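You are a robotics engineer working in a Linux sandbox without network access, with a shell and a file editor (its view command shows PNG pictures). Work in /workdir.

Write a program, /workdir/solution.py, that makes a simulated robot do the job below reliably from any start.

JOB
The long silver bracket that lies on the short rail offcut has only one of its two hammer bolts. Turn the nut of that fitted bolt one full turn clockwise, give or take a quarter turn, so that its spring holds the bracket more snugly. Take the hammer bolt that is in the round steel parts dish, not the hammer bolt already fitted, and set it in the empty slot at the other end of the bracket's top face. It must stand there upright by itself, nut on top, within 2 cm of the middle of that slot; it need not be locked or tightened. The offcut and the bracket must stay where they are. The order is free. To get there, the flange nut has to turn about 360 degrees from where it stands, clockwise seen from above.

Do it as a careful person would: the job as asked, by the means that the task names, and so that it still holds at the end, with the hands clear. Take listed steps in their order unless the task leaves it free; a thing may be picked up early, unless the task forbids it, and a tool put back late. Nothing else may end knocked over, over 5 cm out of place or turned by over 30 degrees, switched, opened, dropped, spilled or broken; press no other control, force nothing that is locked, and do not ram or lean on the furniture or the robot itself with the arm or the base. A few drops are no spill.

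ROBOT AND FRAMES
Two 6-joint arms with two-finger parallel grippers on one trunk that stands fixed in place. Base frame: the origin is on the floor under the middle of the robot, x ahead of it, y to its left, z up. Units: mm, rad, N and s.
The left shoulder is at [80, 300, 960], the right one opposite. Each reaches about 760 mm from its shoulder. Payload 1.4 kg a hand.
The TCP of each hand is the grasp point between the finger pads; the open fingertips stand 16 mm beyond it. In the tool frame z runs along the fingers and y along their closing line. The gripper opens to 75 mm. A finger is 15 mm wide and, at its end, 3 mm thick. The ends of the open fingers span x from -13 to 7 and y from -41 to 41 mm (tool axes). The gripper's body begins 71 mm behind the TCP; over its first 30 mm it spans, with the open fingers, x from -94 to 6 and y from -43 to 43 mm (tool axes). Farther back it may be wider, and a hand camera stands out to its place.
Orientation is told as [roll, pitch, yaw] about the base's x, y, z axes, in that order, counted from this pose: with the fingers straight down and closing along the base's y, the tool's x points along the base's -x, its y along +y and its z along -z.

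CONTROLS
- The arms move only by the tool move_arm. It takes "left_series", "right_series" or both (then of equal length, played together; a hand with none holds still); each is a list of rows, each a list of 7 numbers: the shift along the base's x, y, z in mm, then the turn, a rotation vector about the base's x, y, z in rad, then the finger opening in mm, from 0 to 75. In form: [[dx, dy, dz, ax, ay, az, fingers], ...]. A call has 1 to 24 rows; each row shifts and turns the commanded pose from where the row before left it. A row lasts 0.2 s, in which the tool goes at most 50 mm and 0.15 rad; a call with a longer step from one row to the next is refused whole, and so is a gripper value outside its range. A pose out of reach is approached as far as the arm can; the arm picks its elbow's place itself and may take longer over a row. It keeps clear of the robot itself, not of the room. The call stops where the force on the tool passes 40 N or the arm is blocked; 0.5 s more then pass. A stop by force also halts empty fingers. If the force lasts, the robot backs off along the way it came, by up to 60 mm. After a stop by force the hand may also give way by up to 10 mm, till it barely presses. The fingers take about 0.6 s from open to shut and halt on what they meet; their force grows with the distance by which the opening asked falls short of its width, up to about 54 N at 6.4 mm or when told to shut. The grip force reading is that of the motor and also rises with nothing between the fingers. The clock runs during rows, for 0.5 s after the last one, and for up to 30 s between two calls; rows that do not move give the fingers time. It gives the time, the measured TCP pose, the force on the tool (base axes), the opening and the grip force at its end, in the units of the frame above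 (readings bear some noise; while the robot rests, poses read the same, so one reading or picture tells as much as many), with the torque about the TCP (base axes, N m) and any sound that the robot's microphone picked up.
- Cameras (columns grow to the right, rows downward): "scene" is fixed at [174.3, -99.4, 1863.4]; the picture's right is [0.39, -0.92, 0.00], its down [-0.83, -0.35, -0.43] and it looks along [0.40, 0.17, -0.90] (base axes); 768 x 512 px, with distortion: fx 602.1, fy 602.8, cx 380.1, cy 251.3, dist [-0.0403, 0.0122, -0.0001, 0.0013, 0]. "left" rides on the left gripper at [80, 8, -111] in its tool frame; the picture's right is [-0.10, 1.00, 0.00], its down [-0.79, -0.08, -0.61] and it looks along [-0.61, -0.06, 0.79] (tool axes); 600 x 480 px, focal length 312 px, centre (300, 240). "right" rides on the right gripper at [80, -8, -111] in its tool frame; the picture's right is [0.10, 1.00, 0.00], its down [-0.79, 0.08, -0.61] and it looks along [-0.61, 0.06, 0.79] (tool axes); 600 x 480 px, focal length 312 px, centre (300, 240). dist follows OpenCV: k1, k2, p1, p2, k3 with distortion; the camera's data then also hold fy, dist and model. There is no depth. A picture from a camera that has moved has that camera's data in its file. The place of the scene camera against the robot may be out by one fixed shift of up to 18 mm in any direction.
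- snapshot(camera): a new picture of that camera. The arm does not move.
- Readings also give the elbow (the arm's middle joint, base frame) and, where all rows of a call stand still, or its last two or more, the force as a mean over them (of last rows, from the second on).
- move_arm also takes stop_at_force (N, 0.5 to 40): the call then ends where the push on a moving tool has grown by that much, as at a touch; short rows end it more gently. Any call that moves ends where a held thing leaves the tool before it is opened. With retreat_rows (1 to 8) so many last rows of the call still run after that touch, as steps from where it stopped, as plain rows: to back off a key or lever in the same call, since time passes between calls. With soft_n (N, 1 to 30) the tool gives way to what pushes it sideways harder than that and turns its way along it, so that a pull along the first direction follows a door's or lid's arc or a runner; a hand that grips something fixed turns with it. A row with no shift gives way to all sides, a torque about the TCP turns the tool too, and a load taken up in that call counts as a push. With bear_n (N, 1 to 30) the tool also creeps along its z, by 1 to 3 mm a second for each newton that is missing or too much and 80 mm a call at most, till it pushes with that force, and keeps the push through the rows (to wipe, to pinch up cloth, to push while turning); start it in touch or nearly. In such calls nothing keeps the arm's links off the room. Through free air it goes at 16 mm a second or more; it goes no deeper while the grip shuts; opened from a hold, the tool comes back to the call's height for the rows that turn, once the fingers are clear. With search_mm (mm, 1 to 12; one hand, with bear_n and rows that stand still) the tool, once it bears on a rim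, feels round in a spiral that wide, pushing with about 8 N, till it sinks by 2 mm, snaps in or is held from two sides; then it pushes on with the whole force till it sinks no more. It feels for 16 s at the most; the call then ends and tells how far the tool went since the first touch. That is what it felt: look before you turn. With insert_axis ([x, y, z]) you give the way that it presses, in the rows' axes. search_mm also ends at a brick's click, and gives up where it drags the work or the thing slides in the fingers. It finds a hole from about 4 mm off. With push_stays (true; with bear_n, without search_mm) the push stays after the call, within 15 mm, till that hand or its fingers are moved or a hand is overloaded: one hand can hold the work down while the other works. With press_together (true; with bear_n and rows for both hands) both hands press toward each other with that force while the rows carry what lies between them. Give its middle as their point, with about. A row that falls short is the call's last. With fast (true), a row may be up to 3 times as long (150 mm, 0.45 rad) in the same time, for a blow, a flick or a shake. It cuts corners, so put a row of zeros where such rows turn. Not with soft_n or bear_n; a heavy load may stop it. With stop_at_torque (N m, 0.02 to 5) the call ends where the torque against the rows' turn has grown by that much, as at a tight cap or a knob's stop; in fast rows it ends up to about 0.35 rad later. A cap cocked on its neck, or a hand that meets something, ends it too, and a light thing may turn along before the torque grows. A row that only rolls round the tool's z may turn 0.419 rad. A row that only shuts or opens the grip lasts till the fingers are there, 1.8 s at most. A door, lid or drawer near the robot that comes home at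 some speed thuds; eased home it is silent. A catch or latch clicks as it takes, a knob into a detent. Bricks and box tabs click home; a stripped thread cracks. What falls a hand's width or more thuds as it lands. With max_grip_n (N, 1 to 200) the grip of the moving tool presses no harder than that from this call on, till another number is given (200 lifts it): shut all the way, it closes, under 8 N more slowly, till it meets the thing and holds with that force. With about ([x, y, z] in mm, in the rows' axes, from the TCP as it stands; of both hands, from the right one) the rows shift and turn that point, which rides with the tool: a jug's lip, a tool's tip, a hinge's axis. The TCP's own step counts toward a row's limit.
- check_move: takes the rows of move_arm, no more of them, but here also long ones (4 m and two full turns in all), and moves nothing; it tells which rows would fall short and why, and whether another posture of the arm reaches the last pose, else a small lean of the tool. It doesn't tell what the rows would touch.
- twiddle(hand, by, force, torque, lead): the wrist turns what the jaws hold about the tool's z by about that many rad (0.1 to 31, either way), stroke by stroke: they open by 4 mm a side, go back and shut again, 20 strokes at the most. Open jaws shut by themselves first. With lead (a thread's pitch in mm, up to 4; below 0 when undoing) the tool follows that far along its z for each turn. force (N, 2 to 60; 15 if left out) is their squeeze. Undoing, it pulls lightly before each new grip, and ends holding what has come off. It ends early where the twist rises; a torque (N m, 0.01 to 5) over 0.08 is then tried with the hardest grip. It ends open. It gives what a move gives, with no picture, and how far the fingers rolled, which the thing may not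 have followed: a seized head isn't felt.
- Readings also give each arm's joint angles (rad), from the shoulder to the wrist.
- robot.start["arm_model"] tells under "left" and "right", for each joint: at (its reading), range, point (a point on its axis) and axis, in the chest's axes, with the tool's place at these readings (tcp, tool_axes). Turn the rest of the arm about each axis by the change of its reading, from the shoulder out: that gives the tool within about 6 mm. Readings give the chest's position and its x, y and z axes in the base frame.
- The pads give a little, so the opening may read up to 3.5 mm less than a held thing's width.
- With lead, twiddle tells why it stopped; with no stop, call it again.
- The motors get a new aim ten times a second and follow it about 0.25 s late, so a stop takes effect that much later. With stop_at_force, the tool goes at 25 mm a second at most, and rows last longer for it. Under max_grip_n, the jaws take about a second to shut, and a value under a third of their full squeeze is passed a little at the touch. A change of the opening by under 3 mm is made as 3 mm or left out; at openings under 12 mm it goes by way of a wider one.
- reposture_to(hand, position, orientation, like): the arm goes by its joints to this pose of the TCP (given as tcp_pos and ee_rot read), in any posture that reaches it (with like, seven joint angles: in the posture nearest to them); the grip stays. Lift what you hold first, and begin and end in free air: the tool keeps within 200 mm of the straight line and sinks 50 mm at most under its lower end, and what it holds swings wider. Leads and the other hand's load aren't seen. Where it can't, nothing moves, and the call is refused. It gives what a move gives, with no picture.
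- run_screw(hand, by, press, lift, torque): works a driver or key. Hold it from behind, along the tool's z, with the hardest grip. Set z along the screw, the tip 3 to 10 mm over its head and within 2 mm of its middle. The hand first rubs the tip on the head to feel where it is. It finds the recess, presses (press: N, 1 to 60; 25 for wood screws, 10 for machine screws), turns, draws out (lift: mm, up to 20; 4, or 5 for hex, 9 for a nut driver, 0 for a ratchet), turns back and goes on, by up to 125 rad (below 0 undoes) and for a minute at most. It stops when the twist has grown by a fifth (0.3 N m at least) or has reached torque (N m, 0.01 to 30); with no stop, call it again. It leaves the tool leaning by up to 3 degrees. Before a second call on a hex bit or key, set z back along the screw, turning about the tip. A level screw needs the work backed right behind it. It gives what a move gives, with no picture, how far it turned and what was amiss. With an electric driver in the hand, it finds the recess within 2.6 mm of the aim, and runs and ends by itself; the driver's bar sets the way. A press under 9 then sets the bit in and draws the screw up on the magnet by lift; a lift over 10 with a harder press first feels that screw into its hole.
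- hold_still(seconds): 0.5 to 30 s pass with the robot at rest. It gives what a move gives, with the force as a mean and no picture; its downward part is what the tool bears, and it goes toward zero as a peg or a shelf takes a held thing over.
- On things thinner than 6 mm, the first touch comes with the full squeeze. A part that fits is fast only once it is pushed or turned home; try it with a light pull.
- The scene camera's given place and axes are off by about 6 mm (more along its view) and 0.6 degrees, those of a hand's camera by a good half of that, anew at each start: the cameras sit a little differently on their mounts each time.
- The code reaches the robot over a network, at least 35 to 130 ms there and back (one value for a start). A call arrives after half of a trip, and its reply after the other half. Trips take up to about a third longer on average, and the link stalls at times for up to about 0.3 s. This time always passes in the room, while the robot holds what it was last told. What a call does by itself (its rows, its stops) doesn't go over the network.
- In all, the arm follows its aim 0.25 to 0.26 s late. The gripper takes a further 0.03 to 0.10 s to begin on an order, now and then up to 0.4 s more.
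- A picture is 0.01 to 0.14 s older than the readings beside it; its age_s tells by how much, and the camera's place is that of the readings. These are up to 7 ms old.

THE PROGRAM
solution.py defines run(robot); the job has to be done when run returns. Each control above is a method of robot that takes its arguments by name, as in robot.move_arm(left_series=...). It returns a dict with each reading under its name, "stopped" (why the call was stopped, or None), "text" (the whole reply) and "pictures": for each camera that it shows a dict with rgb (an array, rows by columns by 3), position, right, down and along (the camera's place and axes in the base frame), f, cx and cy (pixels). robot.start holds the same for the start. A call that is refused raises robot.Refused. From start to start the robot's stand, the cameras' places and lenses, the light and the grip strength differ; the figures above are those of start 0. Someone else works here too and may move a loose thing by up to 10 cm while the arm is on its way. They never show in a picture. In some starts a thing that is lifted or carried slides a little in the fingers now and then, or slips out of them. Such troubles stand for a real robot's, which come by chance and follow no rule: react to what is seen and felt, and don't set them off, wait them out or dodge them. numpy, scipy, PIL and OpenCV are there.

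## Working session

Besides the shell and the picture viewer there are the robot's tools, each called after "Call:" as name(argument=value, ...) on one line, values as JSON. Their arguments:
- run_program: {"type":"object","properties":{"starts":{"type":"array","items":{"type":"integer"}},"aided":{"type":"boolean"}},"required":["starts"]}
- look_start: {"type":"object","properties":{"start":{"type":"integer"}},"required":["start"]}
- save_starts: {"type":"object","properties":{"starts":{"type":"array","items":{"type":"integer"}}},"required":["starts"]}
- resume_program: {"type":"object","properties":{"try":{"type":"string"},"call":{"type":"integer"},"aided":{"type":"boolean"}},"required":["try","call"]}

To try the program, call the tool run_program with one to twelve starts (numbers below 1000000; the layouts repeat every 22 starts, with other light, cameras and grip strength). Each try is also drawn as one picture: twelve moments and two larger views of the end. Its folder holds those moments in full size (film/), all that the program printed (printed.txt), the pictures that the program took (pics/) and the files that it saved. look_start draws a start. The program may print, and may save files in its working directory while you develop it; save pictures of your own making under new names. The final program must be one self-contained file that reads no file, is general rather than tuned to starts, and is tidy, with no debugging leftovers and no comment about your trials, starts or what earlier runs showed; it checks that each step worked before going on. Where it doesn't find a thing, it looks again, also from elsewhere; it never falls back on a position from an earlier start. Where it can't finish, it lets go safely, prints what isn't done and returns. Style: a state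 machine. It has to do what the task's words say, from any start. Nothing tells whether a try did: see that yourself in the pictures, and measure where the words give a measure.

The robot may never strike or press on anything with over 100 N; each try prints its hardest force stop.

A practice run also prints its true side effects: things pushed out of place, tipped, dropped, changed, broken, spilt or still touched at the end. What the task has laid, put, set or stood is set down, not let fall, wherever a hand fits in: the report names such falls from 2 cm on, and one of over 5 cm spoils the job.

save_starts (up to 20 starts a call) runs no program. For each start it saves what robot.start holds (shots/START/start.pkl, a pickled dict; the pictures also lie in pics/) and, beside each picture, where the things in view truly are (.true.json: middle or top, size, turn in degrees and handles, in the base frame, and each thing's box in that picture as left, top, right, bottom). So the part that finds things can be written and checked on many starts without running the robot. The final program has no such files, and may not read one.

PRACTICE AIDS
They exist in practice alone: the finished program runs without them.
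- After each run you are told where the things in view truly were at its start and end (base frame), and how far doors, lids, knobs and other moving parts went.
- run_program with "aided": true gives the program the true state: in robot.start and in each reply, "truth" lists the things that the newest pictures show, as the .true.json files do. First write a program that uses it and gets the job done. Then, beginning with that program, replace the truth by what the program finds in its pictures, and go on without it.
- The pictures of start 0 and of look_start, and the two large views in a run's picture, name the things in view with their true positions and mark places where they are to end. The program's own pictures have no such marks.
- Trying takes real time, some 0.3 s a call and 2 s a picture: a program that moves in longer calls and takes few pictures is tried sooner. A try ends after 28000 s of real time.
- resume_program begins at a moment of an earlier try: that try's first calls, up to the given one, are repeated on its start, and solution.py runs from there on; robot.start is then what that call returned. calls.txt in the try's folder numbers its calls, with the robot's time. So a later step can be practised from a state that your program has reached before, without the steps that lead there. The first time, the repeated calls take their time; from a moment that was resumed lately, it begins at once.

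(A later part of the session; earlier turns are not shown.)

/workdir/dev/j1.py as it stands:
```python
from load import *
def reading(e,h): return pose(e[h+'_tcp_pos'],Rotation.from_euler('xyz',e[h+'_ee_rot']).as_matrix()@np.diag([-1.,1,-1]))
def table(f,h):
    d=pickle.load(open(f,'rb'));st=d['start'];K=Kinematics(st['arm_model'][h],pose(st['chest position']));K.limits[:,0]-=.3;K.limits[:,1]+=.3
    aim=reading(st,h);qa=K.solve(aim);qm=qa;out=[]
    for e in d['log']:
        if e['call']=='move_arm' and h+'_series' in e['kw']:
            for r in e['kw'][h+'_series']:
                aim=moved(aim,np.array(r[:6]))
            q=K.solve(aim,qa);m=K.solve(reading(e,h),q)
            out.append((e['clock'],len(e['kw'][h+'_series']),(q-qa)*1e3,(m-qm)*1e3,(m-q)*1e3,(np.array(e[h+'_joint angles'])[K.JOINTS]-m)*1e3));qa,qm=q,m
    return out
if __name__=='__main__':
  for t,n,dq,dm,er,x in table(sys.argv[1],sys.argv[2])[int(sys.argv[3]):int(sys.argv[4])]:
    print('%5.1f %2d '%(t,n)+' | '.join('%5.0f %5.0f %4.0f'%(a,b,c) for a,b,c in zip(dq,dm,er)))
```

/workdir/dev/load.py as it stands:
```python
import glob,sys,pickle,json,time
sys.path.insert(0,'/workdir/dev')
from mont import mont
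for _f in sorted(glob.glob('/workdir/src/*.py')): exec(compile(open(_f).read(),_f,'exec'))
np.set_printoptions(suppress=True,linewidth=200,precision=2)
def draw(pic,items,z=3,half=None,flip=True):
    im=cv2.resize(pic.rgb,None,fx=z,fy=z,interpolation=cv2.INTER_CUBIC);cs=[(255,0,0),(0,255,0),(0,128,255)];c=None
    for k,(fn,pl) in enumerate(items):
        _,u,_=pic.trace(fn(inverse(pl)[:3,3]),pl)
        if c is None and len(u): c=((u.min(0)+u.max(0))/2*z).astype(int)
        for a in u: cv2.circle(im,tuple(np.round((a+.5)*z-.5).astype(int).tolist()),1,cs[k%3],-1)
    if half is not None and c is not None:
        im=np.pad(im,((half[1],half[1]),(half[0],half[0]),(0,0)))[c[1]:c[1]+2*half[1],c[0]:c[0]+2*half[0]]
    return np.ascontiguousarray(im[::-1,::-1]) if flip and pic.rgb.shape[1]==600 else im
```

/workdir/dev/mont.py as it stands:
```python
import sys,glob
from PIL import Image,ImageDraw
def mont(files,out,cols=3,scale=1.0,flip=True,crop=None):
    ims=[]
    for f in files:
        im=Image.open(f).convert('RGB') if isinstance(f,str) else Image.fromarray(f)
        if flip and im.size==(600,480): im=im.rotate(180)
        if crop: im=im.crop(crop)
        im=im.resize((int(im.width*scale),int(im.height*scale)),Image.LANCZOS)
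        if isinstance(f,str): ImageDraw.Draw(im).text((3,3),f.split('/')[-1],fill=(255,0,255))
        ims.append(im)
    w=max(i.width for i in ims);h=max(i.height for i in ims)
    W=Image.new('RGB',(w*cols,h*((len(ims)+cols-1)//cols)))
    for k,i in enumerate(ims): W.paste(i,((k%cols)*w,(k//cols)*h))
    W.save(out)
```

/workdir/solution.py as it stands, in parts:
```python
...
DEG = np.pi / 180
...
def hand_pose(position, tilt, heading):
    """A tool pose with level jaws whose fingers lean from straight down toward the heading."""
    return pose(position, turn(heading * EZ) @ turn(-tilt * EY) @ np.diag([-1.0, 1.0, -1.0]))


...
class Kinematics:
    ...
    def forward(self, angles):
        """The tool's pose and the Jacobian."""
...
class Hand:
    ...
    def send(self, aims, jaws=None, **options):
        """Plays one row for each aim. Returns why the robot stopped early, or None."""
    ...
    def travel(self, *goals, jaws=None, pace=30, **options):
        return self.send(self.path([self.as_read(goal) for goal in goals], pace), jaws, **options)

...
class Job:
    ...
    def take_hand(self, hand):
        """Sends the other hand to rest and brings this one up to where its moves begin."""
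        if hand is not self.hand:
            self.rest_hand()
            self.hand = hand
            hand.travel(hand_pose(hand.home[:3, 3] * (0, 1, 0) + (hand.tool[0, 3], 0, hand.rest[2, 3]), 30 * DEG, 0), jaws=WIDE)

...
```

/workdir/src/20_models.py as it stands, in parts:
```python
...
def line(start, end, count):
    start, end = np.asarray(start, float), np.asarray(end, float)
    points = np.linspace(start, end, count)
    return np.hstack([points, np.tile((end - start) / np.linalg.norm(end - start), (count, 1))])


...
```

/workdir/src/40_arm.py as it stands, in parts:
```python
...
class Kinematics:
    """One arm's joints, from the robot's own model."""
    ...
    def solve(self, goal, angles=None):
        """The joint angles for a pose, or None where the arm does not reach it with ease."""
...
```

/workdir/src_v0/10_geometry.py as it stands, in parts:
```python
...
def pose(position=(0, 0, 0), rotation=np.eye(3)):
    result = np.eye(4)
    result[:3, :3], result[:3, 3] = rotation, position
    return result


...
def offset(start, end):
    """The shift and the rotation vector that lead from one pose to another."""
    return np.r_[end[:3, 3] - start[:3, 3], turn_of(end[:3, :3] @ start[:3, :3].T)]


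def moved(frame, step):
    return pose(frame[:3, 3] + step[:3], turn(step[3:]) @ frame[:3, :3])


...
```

```bash
cd /workdir; cat runs/010_start2/notes.txt | cut -c1-220
```

```text
[0] == survey
[0] == find_nut
[3] rail 0.75 356
[3]   err [ 0.53  5.57 13.47] [ 1.99 -0.78 -3.67]
[3] anchor [536.74 160.98 957.24] [ 561.57 -121.57  847.6 ]
[5] rail 0.68 306
[5]   err [-1.   -2.23 -0.43] [ 2.15  0.34 -3.93]
[5] phase 32.00
[5] == grip_nut
[7] rail 0.54 320
[7]   err [-0.93 -1.13 -0.18] [ 2.01  1.24 -3.61]
[7] phase 32.00
[8] miss [1.09 0.27 0.11] [-0.28  0.84  0.07]
[9] grip 16.80
[9] == turn_nut
[10] turn 16.80 [ 6.4 -2.1  2.7] [ -0.36   0.63 -29.03]
[11] turn 16.80 [-1.6  0.7  0.6] [ -1.33   1.81 -59.08]
[12] turned 59.08 [58.0, 0.0]
[12] == grip_nut
[14] rail 0.58 327
[14]   err [-0.68 -0.93 -0.47] [ 2.13  1.26 -3.41]
[14] phase 36.00
[16] miss [ 0.12 -0.41  0.81] [ 0.21  0.13 -0.57]
[17] grip 16.80
[17] == turn_nut
[18] turn 16.80 [ 3.3 -2.8  3.7] [ -0.28   1.38 -29.33]
[19] turn 16.80 [-6.8  1.8  0.2] [ -0.94   2.52 -59.11]
[20] turned 118.19 [116.6, 0.0]
[20] == grip_nut
[22] rail 0.59 329
[22]   err [-0.42 -0.52 -0.35] [ 1.75  1.24 -3.27]
[22] phase 34.00
[25] miss [ 0.5  -0.46 -0.79] [ 0.28  0.03 -0.02]
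[26] grip 16.80
[26] == turn_nut
[27] turn 16.80 [ 4.4 -1.7  1.3] [ -0.93   1.48 -29.53]
[28] turn 16.80 [ 3.4 -1.7 -0.5] [ -1.9    2.64 -59.87]
[29] turned 178.06 [179.4, 0.0]
[29] == grip_nut
[31] rail 0.57 327
[31]   err [-0.48 -0.65 -0.25] [ 2.02  1.55 -3.5 ]
[31] phase 34.00
[39] miss [ 0.14  0.41 -0.09] [-0.01  0.05  0.12]
[40] grip 16.80
[40] == turn_nut
[41] turn 16.80 [ 0.8 -0.7  1.3] [ -0.95   1.41 -29.15]
[42] turn 16.80 [-2.4 -0.6  0.8] [ -2.     2.75 -59.37]
[43] turned 237.43 [238.9, 0.0]
[43] == grip_nut
[45] rail 0.59 326
[45]   err [-0.51 -0.34 -0.27] [ 1.84  1.12 -3.26]
[45] phase 34.00
[53] miss [-0.49  0.41 -0.92] [ 0.14  0.23 -0.11]
[54] grip 16.80
[54] == turn_nut
[55] turn 16.80 [ 7.  -4.   3.3] [ -1.01   1.67 -29.71]
[56] turn 16.80 [-5.4  0.5 -0.2] [ -1.88   2.95 -59.47]
[57] turned 296.90 [299.7, 0.0]
[57] == grip_nut
[59] rail 0.57 326
[59]   err [-0.53 -0.2  -0.28] [ 1.81  1.12 -3.31]
[59] phase 36.00
[63] miss [ 0.58 -0.38 -0.24] [ 0.21 -0.14  0.06]
[64] grip 16.80
[64] == turn_nut
[65] turn 16.80 [-1.6  0.   2.4] [  0.1    0.95 -29.04]
[66] turn 16.80 [-2.8  0.2 -0.3] [ -0.66   1.84 -59.07]
[67] turned 355.97 [361.4, 0.0]
[67] == find_bolt
[72] rail 0.63 404
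[72]   err [ 2.31 -3.31 -4.51] [ 0.91  1.13 -2.38]
[74] dish 0.65 98 [ 564.63 -122.47  847.08] [ 1.05  1.26 -2.38]
[74] bolt 0.59 82 [ 562.99 -122.43  862.3 ]
[76] bolt 0.55 82 [ 564.82 -122.99  863.31]
[76] turns 0.01 10.00
[76] plan right 43.00 10.01
[76] plan right 49.00 70.01
[76] == grip_bolt
[78] bolt 0.54 82 [ 562.23 -121.14  862.97]
[80] bolt 0.54 82 [ 562.37 -121.14  862.09]
[82] bolt 0.48 82 [ 562.28 -120.81  862.53]
[82] miss [ 1.31 -0.46 10.14] [ 0.35 -0.68  0.25] [([560.0, -120.0, 890.0], 180.0, 0)]
[91] bolt 0.49 82 [ 562.48 -121.74  863.04]
[91] miss [-1.74  0.42 -2.68] [ 0.    0.3  -0.03] [([560.0, -120.0, 890.0], 180.0, 0)]
[95] bolt 0.50 82 [ 562.75 -121.94  863.01]
[95] miss [-0.8   0.77  0.24] [ 0.06  0.14 -0.03] [([560.0, -120.0, 890.0], 180.0, 0)]
[96] grip 16.80
[96] == carry
[98] held 0.46 139 [ 5.58  0.02 16.9 ] [-0.79  1.28 -0.45]
[98] lifted 16.80 [([554.0, -122.0, 925.0], 180.0, 2)]
[100] held 0.49 139 [ 5.5   0.   16.76] [0.2  0.07 0.38]
[100] rail 0.62 240
[100]   err [ 4.41 -3.55 -4.36] [ 1.32  1.47 -1.89]
[100] AT SLOT [-16.31  -1.34  17.31] [17.53 -0.83 20.64] [-0.19 -5.55  0.78] F [7.9 7.  4.1] [([530.0, 61.0, 1001.0], 180.0, 7)]
[100] == insert
[102] held 0.47 116 [ 5.6  -0.04 16.58] [0.06 0.   0.26]
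[102] rail 0.58 155
[102]   err [ 4.61 -3.56 -5.88] [ 1.02  1.67 -1.8 ]
[102] AT SLOT [-14.98  -0.67  -3.35] [18.86 -0.39  0.03] [-0.58 -5.63  0.36] F [9.3 8.8 4. ] [([532.0, 62.0, 982.0], 179.0, 8)]
[111] held 0.47 139 [ 5.65 -0.03 16.54] [-0.22 -0.16 -0.24]
[111] rail 0.58 154
[111]   err [  2.96  -3.56 -10.35] [ 0.67  2.02 -1.56]
[111] AT SLOT [-15.7   -0.47  -0.88] [18.04 -0.21  3.34] [-0.22 -7.05  0.34] F [-7.1 -9.4 -6.8] [([531.0, 63.0, 989.0], 179.0, 9)]
[120] held 0.49 110 [ 5.62 -0.   16.58] [ 0.07  0.03 -0.18]
[120] rail 0.57 185
[120]   err [ 2.39 -1.53 -6.39] [ 1.09  1.37 -1.6 ]
[120] AT SLOT [-13.96   1.99   0.25] [19.78  2.    4.58] [-0.06 -7.21 -0.06] F [ 5.1  5.3 -1.4] [([532.0, 64.0, 986.0], 179.0, 9)]
[129] held 0.47 139 [ 5.62 -0.01 16.61] [0.07 0.2  0.36]
[129] rail 0.56 171
[129]   err [ 3.05 -2.65 -6.24] [ 1.16  1.32 -1.63]
[129] AT SLOT [-14.54  -1.38   2.48] [19.22 -1.55  6.57] [ 0.29 -6.81 -0.36] F [-3.3 -2.8 -3.7] [([532.0, 60.0, 988.0], 179.0, 8)]
[138] held 0.48 140 [ 5.65 -0.04 16.54] [0.1  0.22 0.07]
[138] rail 0.57 187
[138]   err [ 3.41 -3.31 -5.81] [ 1.22  1.37 -1.76]
[138] AT SLOT [-14.64  -1.12   3.32] [19.14 -1.25  7.26] [ 0.13 -6.54 -0.3 ] F [-3.2 -3.6 -4. ] [([532.0, 61.0, 989.0], 179.0, 8)]
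[144] step [-0.1  -0.07 -6.  ] lag [ 0.51  0.58 13.71]
[145] held 0.46 110 [ 5.54 -0.06 16.69] [0.03 0.02 0.19]
[145] rail 0.60 149
[145]   err [ 4.23 -3.44 -5.87] [ 0.97  1.55 -1.72]
[145] AT SLOT [-13.89  -0.02  -4.02] [19.87 -0.01  0.11] [-0.06 -6.84 -0.08] F [6.3 6.4 2.1] [([532.0, 62.0, 981.0], 179.0, 9)]
[146] step [-2.5   0.02 -6.  ] lag [-1.59  0.11  8.01]
[147] held 0.45 109 [ 5.53 -0.09 16.73] [ 0.04 -0.    0.14]
[147] rail 0.59 148
[147]   err [ 4.22 -4.18 -5.67] [ 0.92  1.56 -1.72]
[147] AT SLOT [-13.62   0.32  -4.17] [20.12  0.26  0.1 ] [ 0.25 -7.09 -0.19] F [7.4 8.1 5.1] [([532.0, 62.0, 981.0], 179.0, 9)]
[148] step [-2.5  -0.26 -6.  ] lag [-3.29 -0.15  2.61]
[149] held 0.44 109 [ 5.6  -0.09 16.5 ] [ 0.06 -0.02  0.03]
[149] rail 0.58 147
[149]   err [ 4.8  -4.07 -5.78] [ 0.98  1.41 -1.71]
[149] AT SLOT [-13.57   0.6   -4.53] [20.1   0.42  0.27] [ 0.83 -7.98 -0.35] F [7.8 7.4 4.3] [([532.0, 62.0, 981.0], 179.0, 10)]
[150] step [-2.5  -0.48 -6.  ] lag [-4.39 -0.52 -2.79]
[151] held 0.44 108 [ 5.6  -0.11 16.49] [ 0.02  0.08 -0.05]
[151] rail 0.57 142
[151]   err [ 4.58 -4.16 -5.76] [ 1.02  1.26 -1.73]
[151] AT SLOT [-13.65   0.77  -5.19] [19.92  0.4   0.28] [ 1.31 -9.12 -0.63] F [7.7 8.5 4.4] [([532.0, 62.0, 981.0], 178.0, 11)]
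[152] step [-2.5  -0.62 -6.  ] lag [-6.4  -0.63 -7.89]
[153] held 0.46 106 [ 5.56 -0.12 16.62] [-0.02  0.    0.09]
[153] rail 0.57 141
[153]   err [ 4.5  -4.25 -5.34] [ 1.03  1.26 -1.75]
[153] AT SLOT [-13.65   0.96  -5.53] [19.86  0.47  0.27] [ 1.9  -9.69 -0.77] F [7.2 6.4 6.3] [([531.0, 62.0, 981.0], 178.0, 12)]
[154] step [-2.5  -0.77 -6.  ] lag [ -7.8   -1.5  -13.09]
[155] held 0.47 106 [ 5.63 -0.09 16.58] [ 0.04 -0.14 -0.04]
[155] rail 0.55 141
[155]   err [ 4.7  -4.53 -4.97] [ 0.98  1.25 -1.76]
[155] AT SLOT [-13.69   1.13  -6.  ] [19.71  0.46  0.4 ] [  2.27 -10.73  -1.03] F [8.2 6.9 5.2] [([531.0, 62.0, 980.0], 178.0, 13)]
[156] step [-2.5  -0.9  -5.46] lag [ -9.4   -1.99 -17.75]
[157] held 0.46 106 [ 5.67 -0.12 16.35] [ 0.03 -0.2  -0.09]
[157] rail 0.56 139
[157]   err [ 4.59 -4.54 -4.41] [ 1.04  1.18 -1.82]
[157] AT SLOT [-13.87   1.09  -6.34] [19.4   0.26  0.66] [  2.76 -11.76  -1.24] F [3.8 4.1 3.9] [([530.0, 61.0, 980.0], 178.0, 14)]
[158] step [-2.5  -0.87 -1.  ] lag [-11.3   -2.86 -18.55]
[159] held 0.44 106 [ 5.68 -0.09 16.32] [-0.02 -0.07 -0.04]
[159] rail 0.58 134
[159]   err [ 4.71 -4.63 -4.72] [ 1.05  1.12 -1.9 ]
[159] AT SLOT [-14.22   1.12  -6.61] [19.    0.15  0.65] [  3.   -12.21  -1.44] F [4.1 4.3 4.3] [([530.0, 61.0, 980.0], 178.0, 14)]
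```

```bash
cd /workdir; cat > dev/j2.py <<'E'
from load import *
from j1 import reading
def table(f,h,a,b):
    d=pickle.load(open(f,'rb'));st=d['start'];K=Kinematics(st['arm_model'][h],pose(st['chest position']));K.limits[:,0]-=.3;K.limits[:,1]+=.3
    aim=reading(st,h);qa=K.solve(aim);qm=qa;last=aim
    for e in d['log']:
        if e['call']=='move_arm' and h+'_series' in e['kw']:
            a0=aim
            for r in e['kw'][h+'_series']: aim=moved(aim,np.array(r[:6]))
            q=K.solve(aim,qa);rd=reading(e,h);m=K.solve(rd,q)
            if a<=e['n']<=b:
                f3=lambda v:' '.join('%5.1f'%x for x in v)
                print('%3d %2d'%(e['n'],len(e['kw'][h+'_series'])),'cmd',f3(offset(a0,aim)[:3]),'mov',f3(offset(last,rd)[:3]),'lag',f3(offset(rd,aim)[:3]),'|',' |'.join('%4.0f %4.0f %3.0f'%t for t in zip((q-qa)*1e3,(m-qm)*1e3,(q-m)*1e3)))
            qa,qm,last=q,m,rd
if __name__=='__main__': table(sys.argv[1]+'/log.pkl',sys.argv[2],int(sys.argv[3]),int(sys.argv[4]))
E
python3 dev/j2.py runs/010_start2 right 77 147
```

```text
 77  3 cmd  18.3   8.9  10.8 mov  16.1   6.5  14.7 lag   0.8   1.4  -1.4 |   59   53   4 | 130  109  10 |-278 -256 -12 | 232  221   8 | 230  219   7 | 226  217   8
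 79  2 cmd  -2.6   1.8 -27.3 mov   0.7   2.3 -20.9 lag  -2.5   1.0  -7.8 |    6    5   5 |   9    9  10 |  96   76   8 |-105  -96  -1 |   4    4   7 |   4    4   8
 81  6 cmd   0.1  -0.0 -15.9 mov  -0.2   1.0 -15.8 lag  -2.1  -0.0  -7.9 |   -0    2   3 |  14   15   9 |  43   41  10 | -57  -53  -5 |  -0    1   6 |  -0    2   6
 83  1 cmd  -0.8   0.4  -7.0 mov  -1.1   0.3  -8.8 lag  -1.8   0.1  -6.2 |    2    3   2 |  11   11   9 |   7   14   4 |  -8  -15   2 |   4    7   3 |   3    2   7
 84  1 cmd  -0.8   0.0  -1.2 mov  -1.3  -0.7  -3.0 lag  -1.3   0.8  -4.3 |    0   -1   3 |   0    3   6 |   2    2   4 |   1    4  -1 |  -1   -0   3 |   3    7   4
 85  1 cmd   0.1   0.5   0.9 mov  -0.5   1.0   0.4 lag  -0.7   0.3  -3.8 |    1    3   1 |  -2   -1   6 |   1    1   3 |  -2   -0  -3 |  -0    3   0 |  -1    1   2
 86  1 cmd   0.5  -0.2   0.6 mov   1.5   0.2   0.4 lag  -1.7  -0.1  -3.5 |   -1   -1   1 |  -1    2   3 |   0   -2   5 |  -2   -5   1 |  -2   -2   0 |  -2   -0  -0
 87  1 cmd  -0.6  -0.3   0.4 mov  -0.8  -0.1  -0.6 lag  -1.5  -0.4  -2.6 |   -0    0   0 |  -2   -2   3 |   1    6   1 |   2   -4   6 |  -1    0  -1 |  -2    0  -2
 88  1 cmd  -0.0  -0.3   0.8 mov  -0.3   0.4  -0.1 lag  -1.2  -1.0  -1.7 |   -1    0  -1 |  -1    1   2 |  -3   -2  -1 |   5    3   8 |  -1   -2   0 |  -2   -3  -1
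 89  1 cmd   0.2  -0.6   0.9 mov   0.2  -1.9  -0.1 lag  -1.2   0.3  -0.7 |   -1   -4   2 |  -1   -1   2 |  -2    0  -3 |   3    2   9 |   1   -2   3 |   0   -2   1
 90  1 cmd   0.1   0.8   0.9 mov  -0.7   0.6  -0.3 lag  -0.5   0.5   0.5 |    2    2   2 |  -1   -0   1 |  -2    1  -7 |   1    1  10 |   2    3   2 |   2    3  -0
 92  1 cmd   1.2  -0.3   1.9 mov  -0.6  -0.4  -0.5 lag   1.3   0.6   2.9 |   -1   -1   2 |  -0    1  -0 |  -5   -3  -8 |   2    8   4 |  -0   -3   5 |  -2   -2  -1
 93  1 cmd   1.1  -0.0   1.8 mov   0.7   0.3   0.9 lag   1.7   0.3   3.8 |   -0    0   1 |  -2   -1  -2 |  -1   -1  -9 |  -3   -3   3 |   1    1   6 |  -0   -0  -1
 94  1 cmd   0.6  -0.2   1.2 mov   1.5  -0.1   2.4 lag   0.8   0.1   2.6 |   -1   -1   2 |  -2    1  -4 |  -0   -9   0 |  -2    6  -4 |   1   -0   7 |  -0    0  -1
 96  3 cmd   0.0   0.0   0.0 mov   0.0   0.1   0.0 lag   0.8   0.0   2.6 |    0    2   0 |   0   -1  -4 |   0    2  -2 |   0   -3  -1 |   0    5   2 |   0   -2   1
 97  7 cmd  -0.8  -0.0  52.4 mov  -4.7  -1.6  35.3 lag   4.7   1.6  19.7 |   -0    1  -1 | -30  -13 -20 |-169 -144 -27 | 205  200   4 |  -2    1  -1 |  -1    1  -1
 99 18 cmd -33.7 182.2  61.8 mov -30.9 183.7  78.3 lag   1.9   0.1   3.2 |  388  386   1 | 306  300 -14 |-681 -731  24 | 321  354 -28 | 333  320  12 | 246  239   7
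101  5 cmd  -2.0   0.2 -14.3 mov   0.7   0.8 -20.3 lag  -0.8  -0.4   9.2 |    6    3   3 | -37  -34 -17 | 126  145   5 | -88 -111  -5 |  12   13  11 |  -1    1   4
103  1 cmd   0.0  -0.0   4.1 mov  -0.3   0.1  -0.2 lag  -0.5  -0.6  13.5 |    2    2   3 | -17  -10 -24 |  24   23   6 | -24  -20 -10 |   9    7  14 |  -1    0   3
104  1 cmd  -0.4  -0.3   3.7 mov  -0.6  -0.4   0.0 lag  -0.3  -0.5  17.2 |    1    0   4 | -13  -19 -19 |  15   39 -18 | -13  -30   6 |   3   -1  18 |   1    1   3
105  1 cmd   0.1  -0.0   3.7 mov  -2.1  -0.1   1.3 lag   1.9  -0.4  19.7 |    1    3   2 |   0    0 -19 | -12   -9 -21 |   8   16  -2 |   3    3  18 |  -0    1   2
106  1 cmd   1.5   0.0   2.8 mov   1.0  -0.5   4.2 lag   2.4   0.1  18.3 |   -1    1  -0 |  -0    1 -21 |  -5  -14 -11 |  -4    7 -13 |   2   11   9 |  -1    3  -2
107  1 cmd   0.8   0.4  -0.1 mov   0.6   0.0   3.0 lag   2.7   0.5  15.2 |   -2   -1  -1 |  -2   -2 -21 |   7   -4  -0 | -10   -0 -22 |  -6   -2   6 |  -2   -5   1
108  1 cmd   0.4   0.4  -2.2 mov   0.6   0.6   1.1 lag   2.5   0.3  11.9 |   -1   -1  -2 |  -1   -1 -21 |  10    0  10 |  -9   -5 -27 |  -4   -3   4 |   1    2  -0
109  1 cmd  -0.0  -0.0  -3.0 mov  -0.3  -0.2  -8.6 lag   2.8   0.4  17.5 |   -1    0  -3 |  -0    1 -22 |  10   27  -8 |  -6  -18 -15 |  -3    1   0 |  -1   -0  -0
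110  1 cmd   0.2   0.1   3.0 mov  -0.2   0.3   2.6 lag   3.2   0.2  18.0 |   -1    1  -4 |   0    1 -23 | -11  -11  -8 |   7    8 -17 |  -3    1  -3 |  -0    1  -2
112  1 cmd   1.5   0.1   2.3 mov   2.3   0.2  12.0 lag   2.3   0.1   8.3 |   -2   -3  -4 |  11   -1 -10 | -29  -34  -3 |  18   13 -12 |  -0   -0  -3 |   4   -1   3
113  1 cmd  -0.0  -0.2  -4.0 mov   0.1   0.2  -0.2 lag   2.2  -0.3   4.5 |   -1   -0  -4 |   6    1  -5 |  -1   -1  -2 |   5    1  -8 |  -0    0  -4 |   6    7   2
114  1 cmd  -0.1  -0.4  -3.9 mov  -0.8  -0.7  -1.0 lag   2.9   0.0   1.6 |   -1   -1  -4 |   6   -1   2 |  -1    1  -4 |   5    6  -9 |  -1   -5   0 |   1   -1   4
115  1 cmd   0.5   0.1  -3.2 mov   0.0   0.6  -3.4 lag   3.3  -0.5   1.8 |    0    1  -4 |   7    7   1 |  -2   -2  -3 |   1    2 -10 |   3    2   1 |   1    5   0
116  1 cmd   0.5  -0.3  -0.8 mov   0.1  -0.1  -4.9 lag   3.7  -0.7   6.0 |   -0   -1  -4 |   2   16 -13 |  -0  -18  14 |  -0   18 -28 |   1   -2   4 |  -2   -1  -0
117  1 cmd   0.4  -0.2   2.6 mov   1.4   0.9  -2.3 lag   2.7  -1.8  10.9 |    0   -0  -4 |  -9   -4 -17 |  11   22   3 | -13  -26 -15 |   3    2   6 |  -1    1  -2
118  1 cmd  -0.6  -0.9   4.2 mov  -0.2   0.0  -0.2 lag   2.3  -2.6  15.3 |    0    0  -4 |  -6   -2 -22 |  -4    4  -4 |   5   -2  -8 |   2   -0   7 |  -2   -1  -2
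119  1 cmd  -0.5  -0.9   4.4 mov   0.0  -0.7   0.5 lag   1.8  -2.8  19.2 |    0    0  -4 |  -4    2 -28 |  -7   -6  -6 |   7    6  -7 |   2    3   6 |  -1   -1  -2
121  1 cmd   0.4  -1.5   1.5 mov  -0.9  -1.9  -0.2 lag   3.1  -2.4  21.0 |   -3   -1  -6 |  -1    1 -30 |  -6   -5  -6 |   8   14 -13 |  -5   -0   2 |  -1    0  -4
122  1 cmd   0.5  -0.5   1.4 mov   1.5  -1.5   2.8 lag   2.1  -1.4  19.6 |   -3   -6  -3 |  -4   -5 -29 |   3   -0  -2 |  -4   -2 -15 |  -5   -8   5 |   0   -5   1
123  1 cmd  -0.5   0.5  -0.6 mov  -0.3   0.3   0.4 lag   1.9  -1.2  18.6 |    1    1  -3 |  -1   -1 -29 |   5    1   1 |  -3   -1 -17 |   1    3   3 |   3    4  -1
124  1 cmd  -0.3   0.3  -0.8 mov   0.0   0.0   0.0 lag   1.6  -0.8  17.8 |    0    0  -3 |  -1    0 -30 |   4   -0   6 |  -3    0 -20 |  -2    0   1 |   0    0  -0
125  1 cmd  -0.3   0.3  -0.8 mov  -0.9  -0.1  -0.9 lag   2.2  -0.4  17.8 |    0    1  -3 |  -1   -7 -24 |   4   16  -6 |  -3   -9 -14 |  -2   -1   1 |   0   -1   1
126  1 cmd   0.3   0.4  -0.2 mov   0.0  -0.1   0.0 lag   2.6   0.1  17.6 |   -0   -0  -3 |   4    2 -22 |  -7   -5  -8 |   4    5 -15 |  -1   -1   1 |   1    0   1
127  1 cmd   0.3   0.5  -0.2 mov   0.2  -0.2  -0.1 lag   2.7   0.8  17.5 |    0   -1  -2 |   3   -0 -19 |  -4    1 -12 |   1   -1 -13 |  -0   -0   1 |   0   -0   2
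128  1 cmd   0.2   0.6  -0.1 mov  -0.6   0.8   0.0 lag   3.5   0.6  17.3 |    1    2  -4 |   3    1 -18 |  -4   -2 -14 |   1    2 -14 |   0    1  -0 |   1    2   1
130  1 cmd   0.5   1.1   0.0 mov   0.6   0.0   1.0 lag   3.4   1.7  16.3 |    1   -0  -2 |   6   -2 -10 |  -9    3 -25 |   1   -6  -7 |   1   -0   1 |  -6   -7   2
131  1 cmd  -0.3   0.8  -1.0 mov  -0.4   1.3   1.8 lag   3.5   1.2  13.6 |    2    2  -2 |   3    1  -8 |  -2   -7 -20 |   1    3  -9 |   1    0   1 |  -0    1   0
132  1 cmd  -0.0  -0.1  -2.2 mov   0.8  -0.9   0.0 lag   2.6   2.0  11.4 |    0   -3   1 |   2   -1  -5 |   4    2 -17 |  -2   -1 -10 |   0   -5   6 |  -1   -2   1
133  1 cmd  -0.6   0.6  -2.2 mov  -0.3   1.1   2.3 lag   2.4   1.5   6.9 |    2    3   1 |   3    8 -11 |   3  -22   8 |  -1   15 -25 |   4    4   6 |   0    3  -1
134  1 cmd  -0.4  -0.2  -3.8 mov   0.3   1.3  -2.3 lag   1.7  -0.0   5.3 |    1    1   0 |  -3   -1 -12 |  18   13  13 | -11  -15 -22 |   1   -1   8 |  -2   -3   0
135  1 cmd  -0.6  -1.1  -2.2 mov  -0.4  -0.7  -8.7 lag   1.5  -0.5  11.8 |   -0   -0   0 |  -2    1 -15 |   9   26  -5 |  -0  -14  -8 |   2    1  10 |   1    2  -1
136  1 cmd  -0.3  -0.6   3.9 mov  -0.3  -1.6   5.0 lag   1.4   0.5  10.7 |    0   -2   3 |  -2   -4 -13 | -11  -12  -3 |  10   14 -12 |   2   -2  14 |  -1   -2  -0
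137  1 cmd  -0.1   0.5   0.4 mov  -0.5   0.4   1.3 lag   1.8   0.6   9.8 |    2    2   2 |   1    0 -12 |  -1   -4  -0 |  -1    4 -16 |   3    3  14 |   0    2  -2
139  1 cmd   0.4   0.8  -0.6 mov   0.5  -0.1   0.9 lag   1.8   1.5   8.3 |    1    1   2 |  -2    1 -15 |  10   -1  11 | -13   -2 -27 |   2    8   8 |  -6   -3  -5
140  1 cmd  -0.3   0.7  -1.5 mov   0.0   0.1   0.0 lag   1.4   2.2   6.8 |    0    0   2 |  -5    0 -20 |  15   -1  27 | -13    0 -40 |  -4    0   3 |  -2    0  -7
141  1 cmd  -0.3   0.7  -1.5 mov   0.8   1.7  -7.5 lag   0.3   1.1  12.8 |    0    2   1 |  -5   -4 -20 |  15   40   1 | -13  -40 -13 |  -4    0  -1 |  -2   -8  -2
142  1 cmd  -0.9  -0.5   3.8 mov  -1.2  -0.4   1.1 lag   0.6   1.0  15.4 |   -1   -0   0 |  -2   -0 -22 | -14   -7  -5 |  16   12 -10 |  -4   -3  -2 |   3    3  -2
143  1 cmd  -0.1  -0.2   3.0 mov   0.0   0.0   3.1 lag   0.5   0.8  15.3 |   -1   -0  -0 |  -1    1 -24 |  -9  -14   1 |   7   11 -14 |  -2   -2  -3 |   1    1  -1
144  5 cmd  -0.1  -0.1  -6.0 mov  -0.1   0.1  -4.4 lag   0.5   0.6  13.7 |    0    0  -1 |  -9  -12 -22 |  40   40  -0 | -31  -33 -11 |   0    0  -3 |   0   -0  -1
146  5 cmd  -2.5   0.0  -6.0 mov  -0.4   0.5  -0.3 lag  -1.6   0.1   8.0 |    4    1   2 | -17   -8 -30 |  52   19  33 | -34  -17 -29 |   3   -1   1 |   3   -0   2
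```

```bash
cd /workdir; cat > dev/e5.py <<'E'


def _run(robot):
    job=Job(robot);h=job.hands[1];job.take_hand(h)
    h.travel(hand_pose([520,60,1040],52*DEG,13*DEG))
    K=h.kinematics;q0=K.solve(h.aim);q=q0.copy();out=[]
    for j in (1,2,3,4,0):
        st=.005 if j else .002
        for d in [1]*12+[-1]*22+[1]*10:
            q[j]+=d*st;h.send([K.forward(q)[0]]);out.append((j,q.copy(),h.angles.copy(),h.reading.copy(),h.aim.copy(),h.force.copy()))
    pickle.dump(out,open('out.pkl','wb'))
E
cat src/*.py dev/hooks.py dev/e5.py > solution.py
```

```text
(no output)
```

Call:
run_program(starts=[2])

```text
start 2: the program ran to its end; ended at 183 s after 222 calls; force stops 0; side effects: none; picture: runs/011_start2/film.png
truly, at the start (base frame, mm): flange nut middle [535.0, 162.0, 976.0], turned to 0.0 degrees (shut 0.0, open 1438.0); hammer bolt middle [560.0, -120.0, 890.0], turned 180.0 degrees; long bracket middle [519.0, 112.0, 916.0], turned 90.0 degrees; sprung washer middle [560.0, -120.0, 878.0], slid to -0.0 (shut 0.0, open 18.0); flange nut middle [560.0, -120.0, 904.0], turned to 0.0 degrees (shut 0.0, open 1438.0); steel parts dish middle [560.0, -120.0, 871.0], turned 180.0 degrees; rail offcut middle [535.0, 162.0, 900.0], turned 90.0 degrees; hammer bolt middle [535.0, 162.0, 962.0], turned -180.0 degrees; sprung washer middle [535.0, 162.0, 961.0], slid to 11.0 (shut 0.0, open 18.0); ring spanner middle [747.0, 254.0, 854.0], turned -168.0 degrees
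truly, at the end (base frame, mm): flange nut middle [535.0, 162.0, 976.0], turned to 0.0 degrees (shut 0.0, open 1438.0); hammer bolt middle [560.0, -120.0, 890.0], turned 180.0 degrees; long bracket middle [519.0, 112.0, 916.0], turned 90.0 degrees; sprung washer middle [535.0, 162.0, 961.0], slid to 11.0 (shut 0.0, open 18.0); hammer bolt middle [535.0, 162.0, 962.0], turned -180.0 degrees; rail offcut middle [535.0, 162.0, 900.0], turned 90.0 degrees; flange nut middle [560.0, -120.0, 904.0], turned to 0.0 degrees (shut 0.0, open 1438.0); sprung washer middle [560.0, -120.0, 878.0], slid to -0.0 (shut 0.0, open 18.0); steel parts dish middle [560.0, -120.0, 871.0], turned 180.0 degrees; short bracket middle [720.0, 30.0, 856.0], turned -110.0 degrees; marker pen middle [760.0, 170.0, 859.0], turned -155.0 degrees; ring spanner middle [747.0, 254.0, 854.0], turned -168.0 degrees
truly, parts that move: flange nut turns from 0 (shut) to 1438 (open) degrees: 0 at the start, 0 to 0 on the way, 0 at the end; sprung washer slides from 0 (shut) to 18 (open) mm: -0 at the start, -0 to 11 on the way, -0 at the end; flange nut turns from 0 (shut) to 1438 (open) degrees: 0 at the start, 0 to 0 on the way, 0 at the end
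```

```bash
cd /workdir; cat > dev/j3.py <<'E'
from load import *
out=pickle.load(open('runs/011_start2/out.pkl','rb'));print(out[0][1],out[0][2])
W=np.full((6*170,1600,3),255,np.uint8);q0=out[-1][1]
for j in range(6):
    y0=j*170+85;cv2.line(W,(0,y0),(1600,y0),(200,200,200))
    for idx,c in((1,(0,0,255)),(2,(255,0,0))):
        pts=np.array([(10+7*i,y0-(o[idx][j]-q0[j])*1000*(1 if j else 2.5)) for i,o in enumerate(out)]).astype(np.int32)
        cv2.polylines(W,[pts],False,c,1,cv2.LINE_AA)
mont([W],'v/a.png',1)
for i in list(range(44,88)): o=out[i];print(i,np.round((o[1]-q0)*1e3),np.round((o[2]-q0)*1e3),offset(o[3],o[4])[:3])
E
python3 dev/j3.py
```

```text
[0.75 0.73 0.81 0.77 1.98 0.34] [0.75 0.7  0.83 0.76 1.97 0.34]
44 [0. 0. 5. 0. 0. 0.] [ -4. -22.  26.  -6.   1.  -2.] [ 0.76  4.19 -5.24]
45 [ 0.  0. 10.  0.  0.  0.] [ -2. -22.  26.  -7.   1.  -2.] [ 1.32  2.08 -7.37]
46 [ 0.  0. 15.  0.  0.  0.] [ -2. -22.  41. -14.   1.  -2.] [ 0.97  2.15 -4.5 ]
47 [ 0.  0. 20.  0.  0.  0.] [  0. -20.  38.  -9.   1.  -2.] [ 1.12  1.63 -5.63]
48 [ 0.  0. 25.  0.  0.  0.] [  0. -20.  45. -14.   1.  -2.] [ 0.46  1.39 -5.15]
49 [ 0.  0. 30.  0.  0.  0.] [ -2. -17.  41.  -0.   1.  -2.] [ 1.19  2.35 -4.67]
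50 [ 0.  0. 35.  0.  0.  0.] [ -2. -17.  48.  -7.   1.  -2.] [ 0.31  1.71 -5.09]
51 [ 0.  0. 40.  0.  0.  0.] [  0. -17.  52.  -9.   1.  -2.] [ 0.43  0.95 -6.11]
52 [ 0.  0. 45.  0.  0.  0.] [ -2. -15.  53.   1.   1.  -2.] [ 1.14  2.19 -4.52]
53 [ 0.  0. 50.  0.  0.  0.] [ -2. -13.  64.  -7.   1.  -2.] [ 0.54  1.73 -3.42]
54 [ 0.  0. 55.  0.  0.  0.] [  0. -13.  71.  -7.   1.  -2.] [ 0.64  1.45 -2.83]
55 [ 0.  0. 60.  0.  0.  0.] [  0. -15.  85. -13.   1.  -2.] [ 0.82  1.57 -0.43]
56 [ 0.  0. 55.  0.  0.  0.] [  0. -13.  76.  -4.   1.  -2.] [2.04 2.35 0.07]
57 [ 0.  0. 50.  0.  0.  0.] [  0. -13.  67.  -0.   1.  -2.] [ 1.84  2.63 -1.22]
58 [ 0.  0. 45.  0.  0.  0.] [ -4. -12.  55.   1.   1.  -2.] [ 0.24  3.39 -3.12]
59 [ 0.  0. 40.  0.  0.  0.] [ -4. -12.  41.   8.   1.  -2.] [ 0.53  3.15 -4.81]
60 [ 0.  0. 35.  0.  0.  0.] [-2. -5. 26. 12.  1. -2.] [ 0.41  1.61 -4.59]
61 [ 0.  0. 30.  0.  0.  0.] [-2. -5. 26. 12.  1. -2.] [ 0.79  2.25 -2.57]
62 [ 0.  0. 25.  0.  0.  0.] [-4. -3. 24.  3.  3. -2.] [-0.74  2.09 -1.95]
63 [ 0.  0. 20.  0.  0.  0.] [ 0. -3. 24.  3.  3. -2.] [ 0.52  1.33 -0.33]
64 [ 0.  0. 15.  0.  0.  0.] [ 0. -3. 22.  1.  3. -2.] [0.27 1.25 0.6 ]
65 [ 0.  0. 10.  0.  0.  0.] [-2. -3. 19. -0.  1. -2.] [0.12 2.18 1.63]
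66 [0. 0. 5. 0. 0. 0.] [-2. -3. 13.  1.  3. -2.] [0.36 1.69 1.66]
67 [0. 0. 0. 0. 0. 0.] [-2. -3.  5. -0.  1. -2.] [-0.4  1.7  0.4]
68 [ 0.  0. -5.  0.  0.  0.] [-2.  1. -4. -2.  3. -2.] [-1.08  0.6   0.64]
69 [  0.   0. -10.   0.   0.   0.] [ -2.   1. -18.   8.   3.  -2.] [-0.16  0.99 -1.52]
70 [  0.   0. -15.   0.   0.   0.] [ -2.  -3.   1. -13.   3.  -2.] [-0.94  0.48  3.32]
71 [  0.   0. -20.   0.   0.   0.] [-2. -1. -8. -6.  3. -2.] [-0.24  1.06  2.97]
72 [  0.   0. -25.   0.   0.   0.] [ -2.  -1. -11.  -2.   3.   0.] [-0.04  1.43  3.72]
73 [  0.   0. -30.   0.   0.   0.] [ -2.  -3. -20.  -6.   3.   0.] [-0.45  1.1   1.67]
74 [  0.   0. -35.   0.   0.   0.] [ -2.  -1. -30.   3.   3.  -2.] [0.34 1.66 1.33]
75 [  0.   0. -40.   0.   0.   0.] [ -2.  -3. -25.  -6.   3.   0.] [-0.39  1.42  3.69]
76 [  0.   0. -45.   0.   0.   0.] [  0.  -3. -37.  -0.   3.   0.] [0.39 1.16 1.85]
77 [  0.   0. -50.   0.   0.   0.] [ -4.  -3. -37.  -2.   3.  -2.] [-0.75  2.31  2.91]
78 [  0.   0. -45.   0.   0.   0.] [  0.  -3. -30.  -2.   3.  -2.] [0.59 1.26 3.95]
79 [  0.   0. -40.   0.   0.   0.] [  0.  -3. -23.  -9.   3.   0.] [-0.09  0.72  3.19]
80 [  0.   0. -35.   0.   0.   0.] [ -2.  -5. -27.  -0.   3.   0.] [0.14 1.56 0.93]
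81 [  0.   0. -30.   0.   0.   0.] [  0.  -5. -15. -11.   3.   0.] [-0.45  0.6   1.97]
82 [  0.   0. -25.   0.   0.   0.] [-2. -5. -8. -4.  3. -2.] [0.26 2.13 3.52]
83 [  0.   0. -20.   0.   0.   0.] [  0.  -5.   3. -11.   3.   0.] [0.16 0.96 3.97]
84 [  0.   0. -15.   0.   0.   0.] [ 0. -5. -2. -0.  3.  0.] [0.76 1.58 2.72]
85 [  0.   0. -10.   0.   0.   0.] [ 0. -5. -1. -2.  3.  0.] [0.44 0.99 0.58]
86 [ 0.  0. -5.  0.  0.  0.] [ 0. -5. -1. -0.  3.  0.] [ 0.42  0.4  -1.36]
87 [0. 0. 0. 0. 0. 0.] [-2. -5. 20. -4.  3. -2.] [0.6 2.4 4.8]
```

View /workdir/v/a.png

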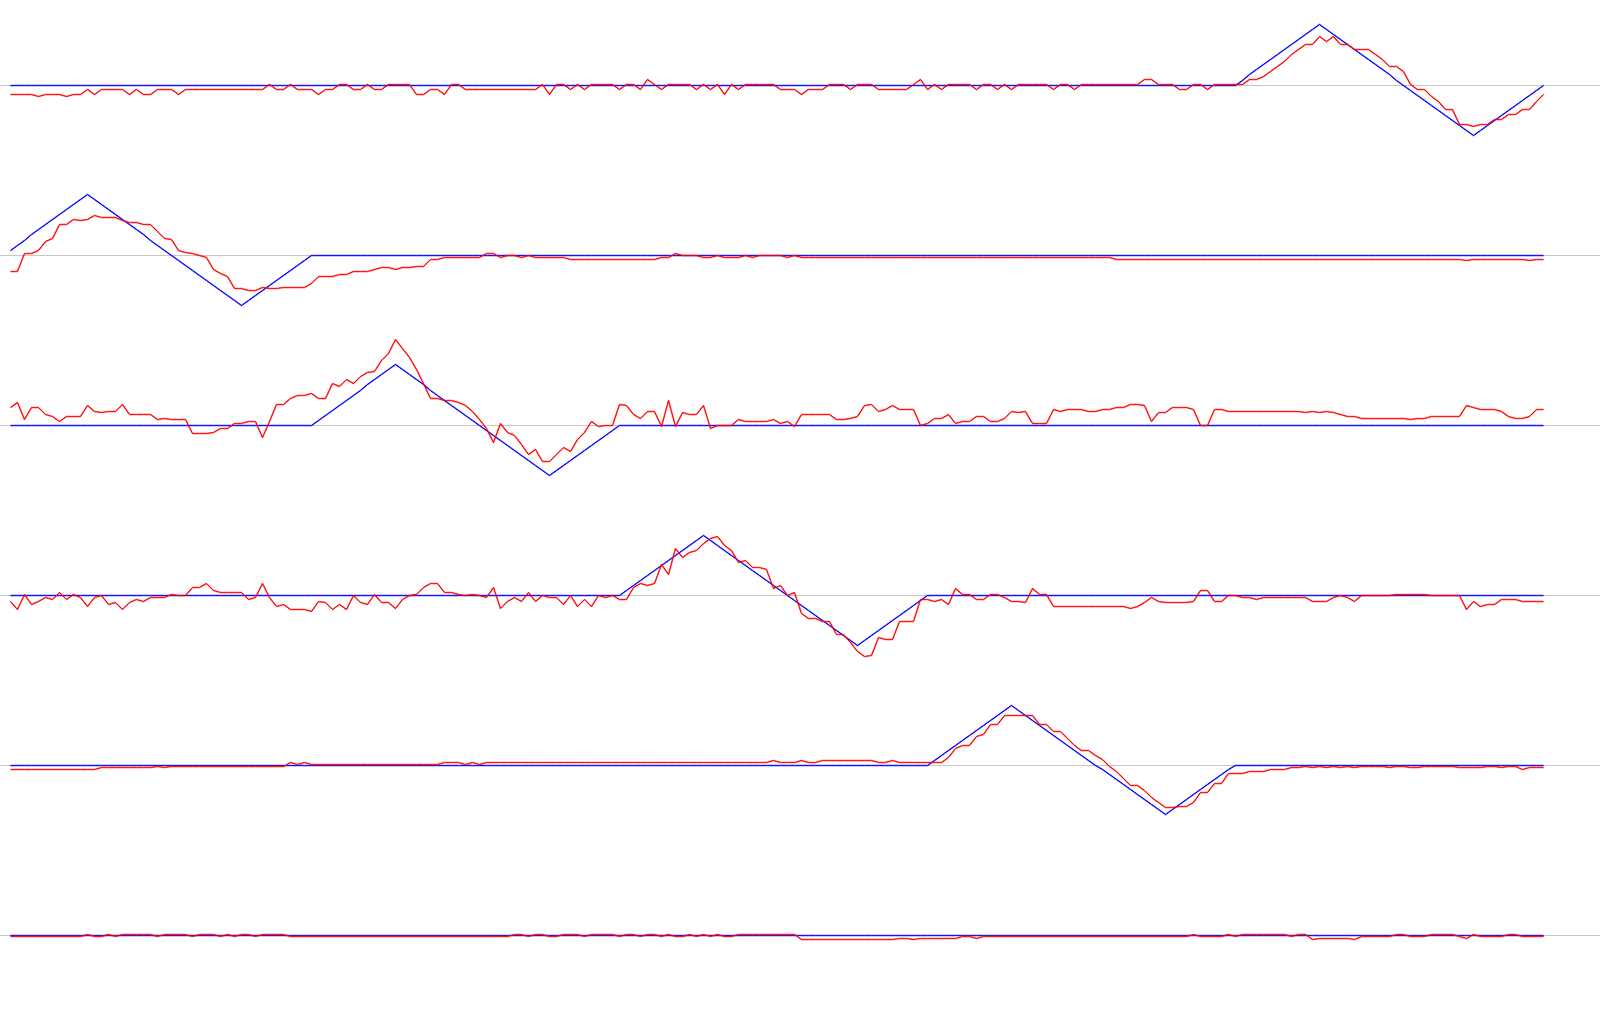

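```bash
cd /workdir; cat > dev/e5.py <<'E'


def _run(robot):
    job=Job(robot);h=job.hands[1];job.take_hand(h)
    h.travel(hand_pose([520,60,1040],52*DEG,13*DEG))
    out=[]
    for j,st,n in ((1,.25,50),(0,-.25,40),(4,-.001,40),(2,-.25,40),(0,0,6)):
        for i in range(n):
            d=np.zeros(6);d[j]=st
            h.send([moved(h.aim,d)]);out.append((j,h.kinematics.solve(h.aim),h.angles.copy(),h.reading.copy(),h.aim.copy(),h.force.copy()))
    pickle.dump(out,open('out.pkl','wb'))
E
cat src/*.py dev/hooks.py dev/e5.py > solution.py
```

```text
(no output)
```

Call:
run_program(starts=[2], aided=true)

```text
start 2: the program ran to its end; ended at 146 s after 178 calls; force stops 0; side effects: none; picture: runs/012_start2/film.png
truly, at the start (base frame, mm): flange nut middle [535.0, 162.0, 976.0], turned to 0.0 degrees (shut 0.0, open 1438.0); hammer bolt middle [560.0, -120.0, 890.0], turned 180.0 degrees; long bracket middle [519.0, 112.0, 916.0], turned 90.0 degrees; sprung washer middle [560.0, -120.0, 878.0], slid to -0.0 (shut 0.0, open 18.0); flange nut middle [560.0, -120.0, 904.0], turned to 0.0 degrees (shut 0.0, open 1438.0); steel parts dish middle [560.0, -120.0, 871.0], turned 180.0 degrees; rail offcut middle [535.0, 162.0, 900.0], turned 90.0 degrees; hammer bolt middle [535.0, 162.0, 962.0], turned -180.0 degrees; sprung washer middle [535.0, 162.0, 961.0], slid to 11.0 (shut 0.0, open 18.0); ring spanner middle [747.0, 254.0, 854.0], turned -168.0 degrees
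truly, at the end (base frame, mm): flange nut middle [535.0, 162.0, 976.0], turned to 0.0 degrees (shut 0.0, open 1438.0); hammer bolt middle [560.0, -120.0, 890.0], turned 180.0 degrees; long bracket middle [519.0, 112.0, 916.0], turned 90.0 degrees; sprung washer middle [535.0, 162.0, 961.0], slid to 11.0 (shut 0.0, open 18.0); hammer bolt middle [535.0, 162.0, 962.0], turned -180.0 degrees; rail offcut middle [535.0, 162.0, 900.0], turned 90.0 degrees; flange nut middle [560.0, -120.0, 904.0], turned to 0.0 degrees (shut 0.0, open 1438.0); sprung washer middle [560.0, -120.0, 878.0], slid to -0.0 (shut 0.0, open 18.0); steel parts dish middle [560.0, -120.0, 871.0], turned 180.0 degrees; short bracket middle [720.0, 30.0, 856.0], turned -110.0 degrees; marker pen middle [760.0, 170.0, 859.0], turned -155.0 degrees; ring spanner middle [747.0, 254.0, 854.0], turned -168.0 degrees
truly, parts that move: flange nut turns from 0 (shut) to 1438 (open) degrees: 0 at the start, 0 to 0 on the way, 0 at the end; sprung washer slides from 0 (shut) to 18 (open) mm: -0 at the start, -0 to 11 on the way, -0 at the end; flange nut turns from 0 (shut) to 1438 (open) degrees: 0 at the start, 0 to 0 on the way, 0 at the end
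```

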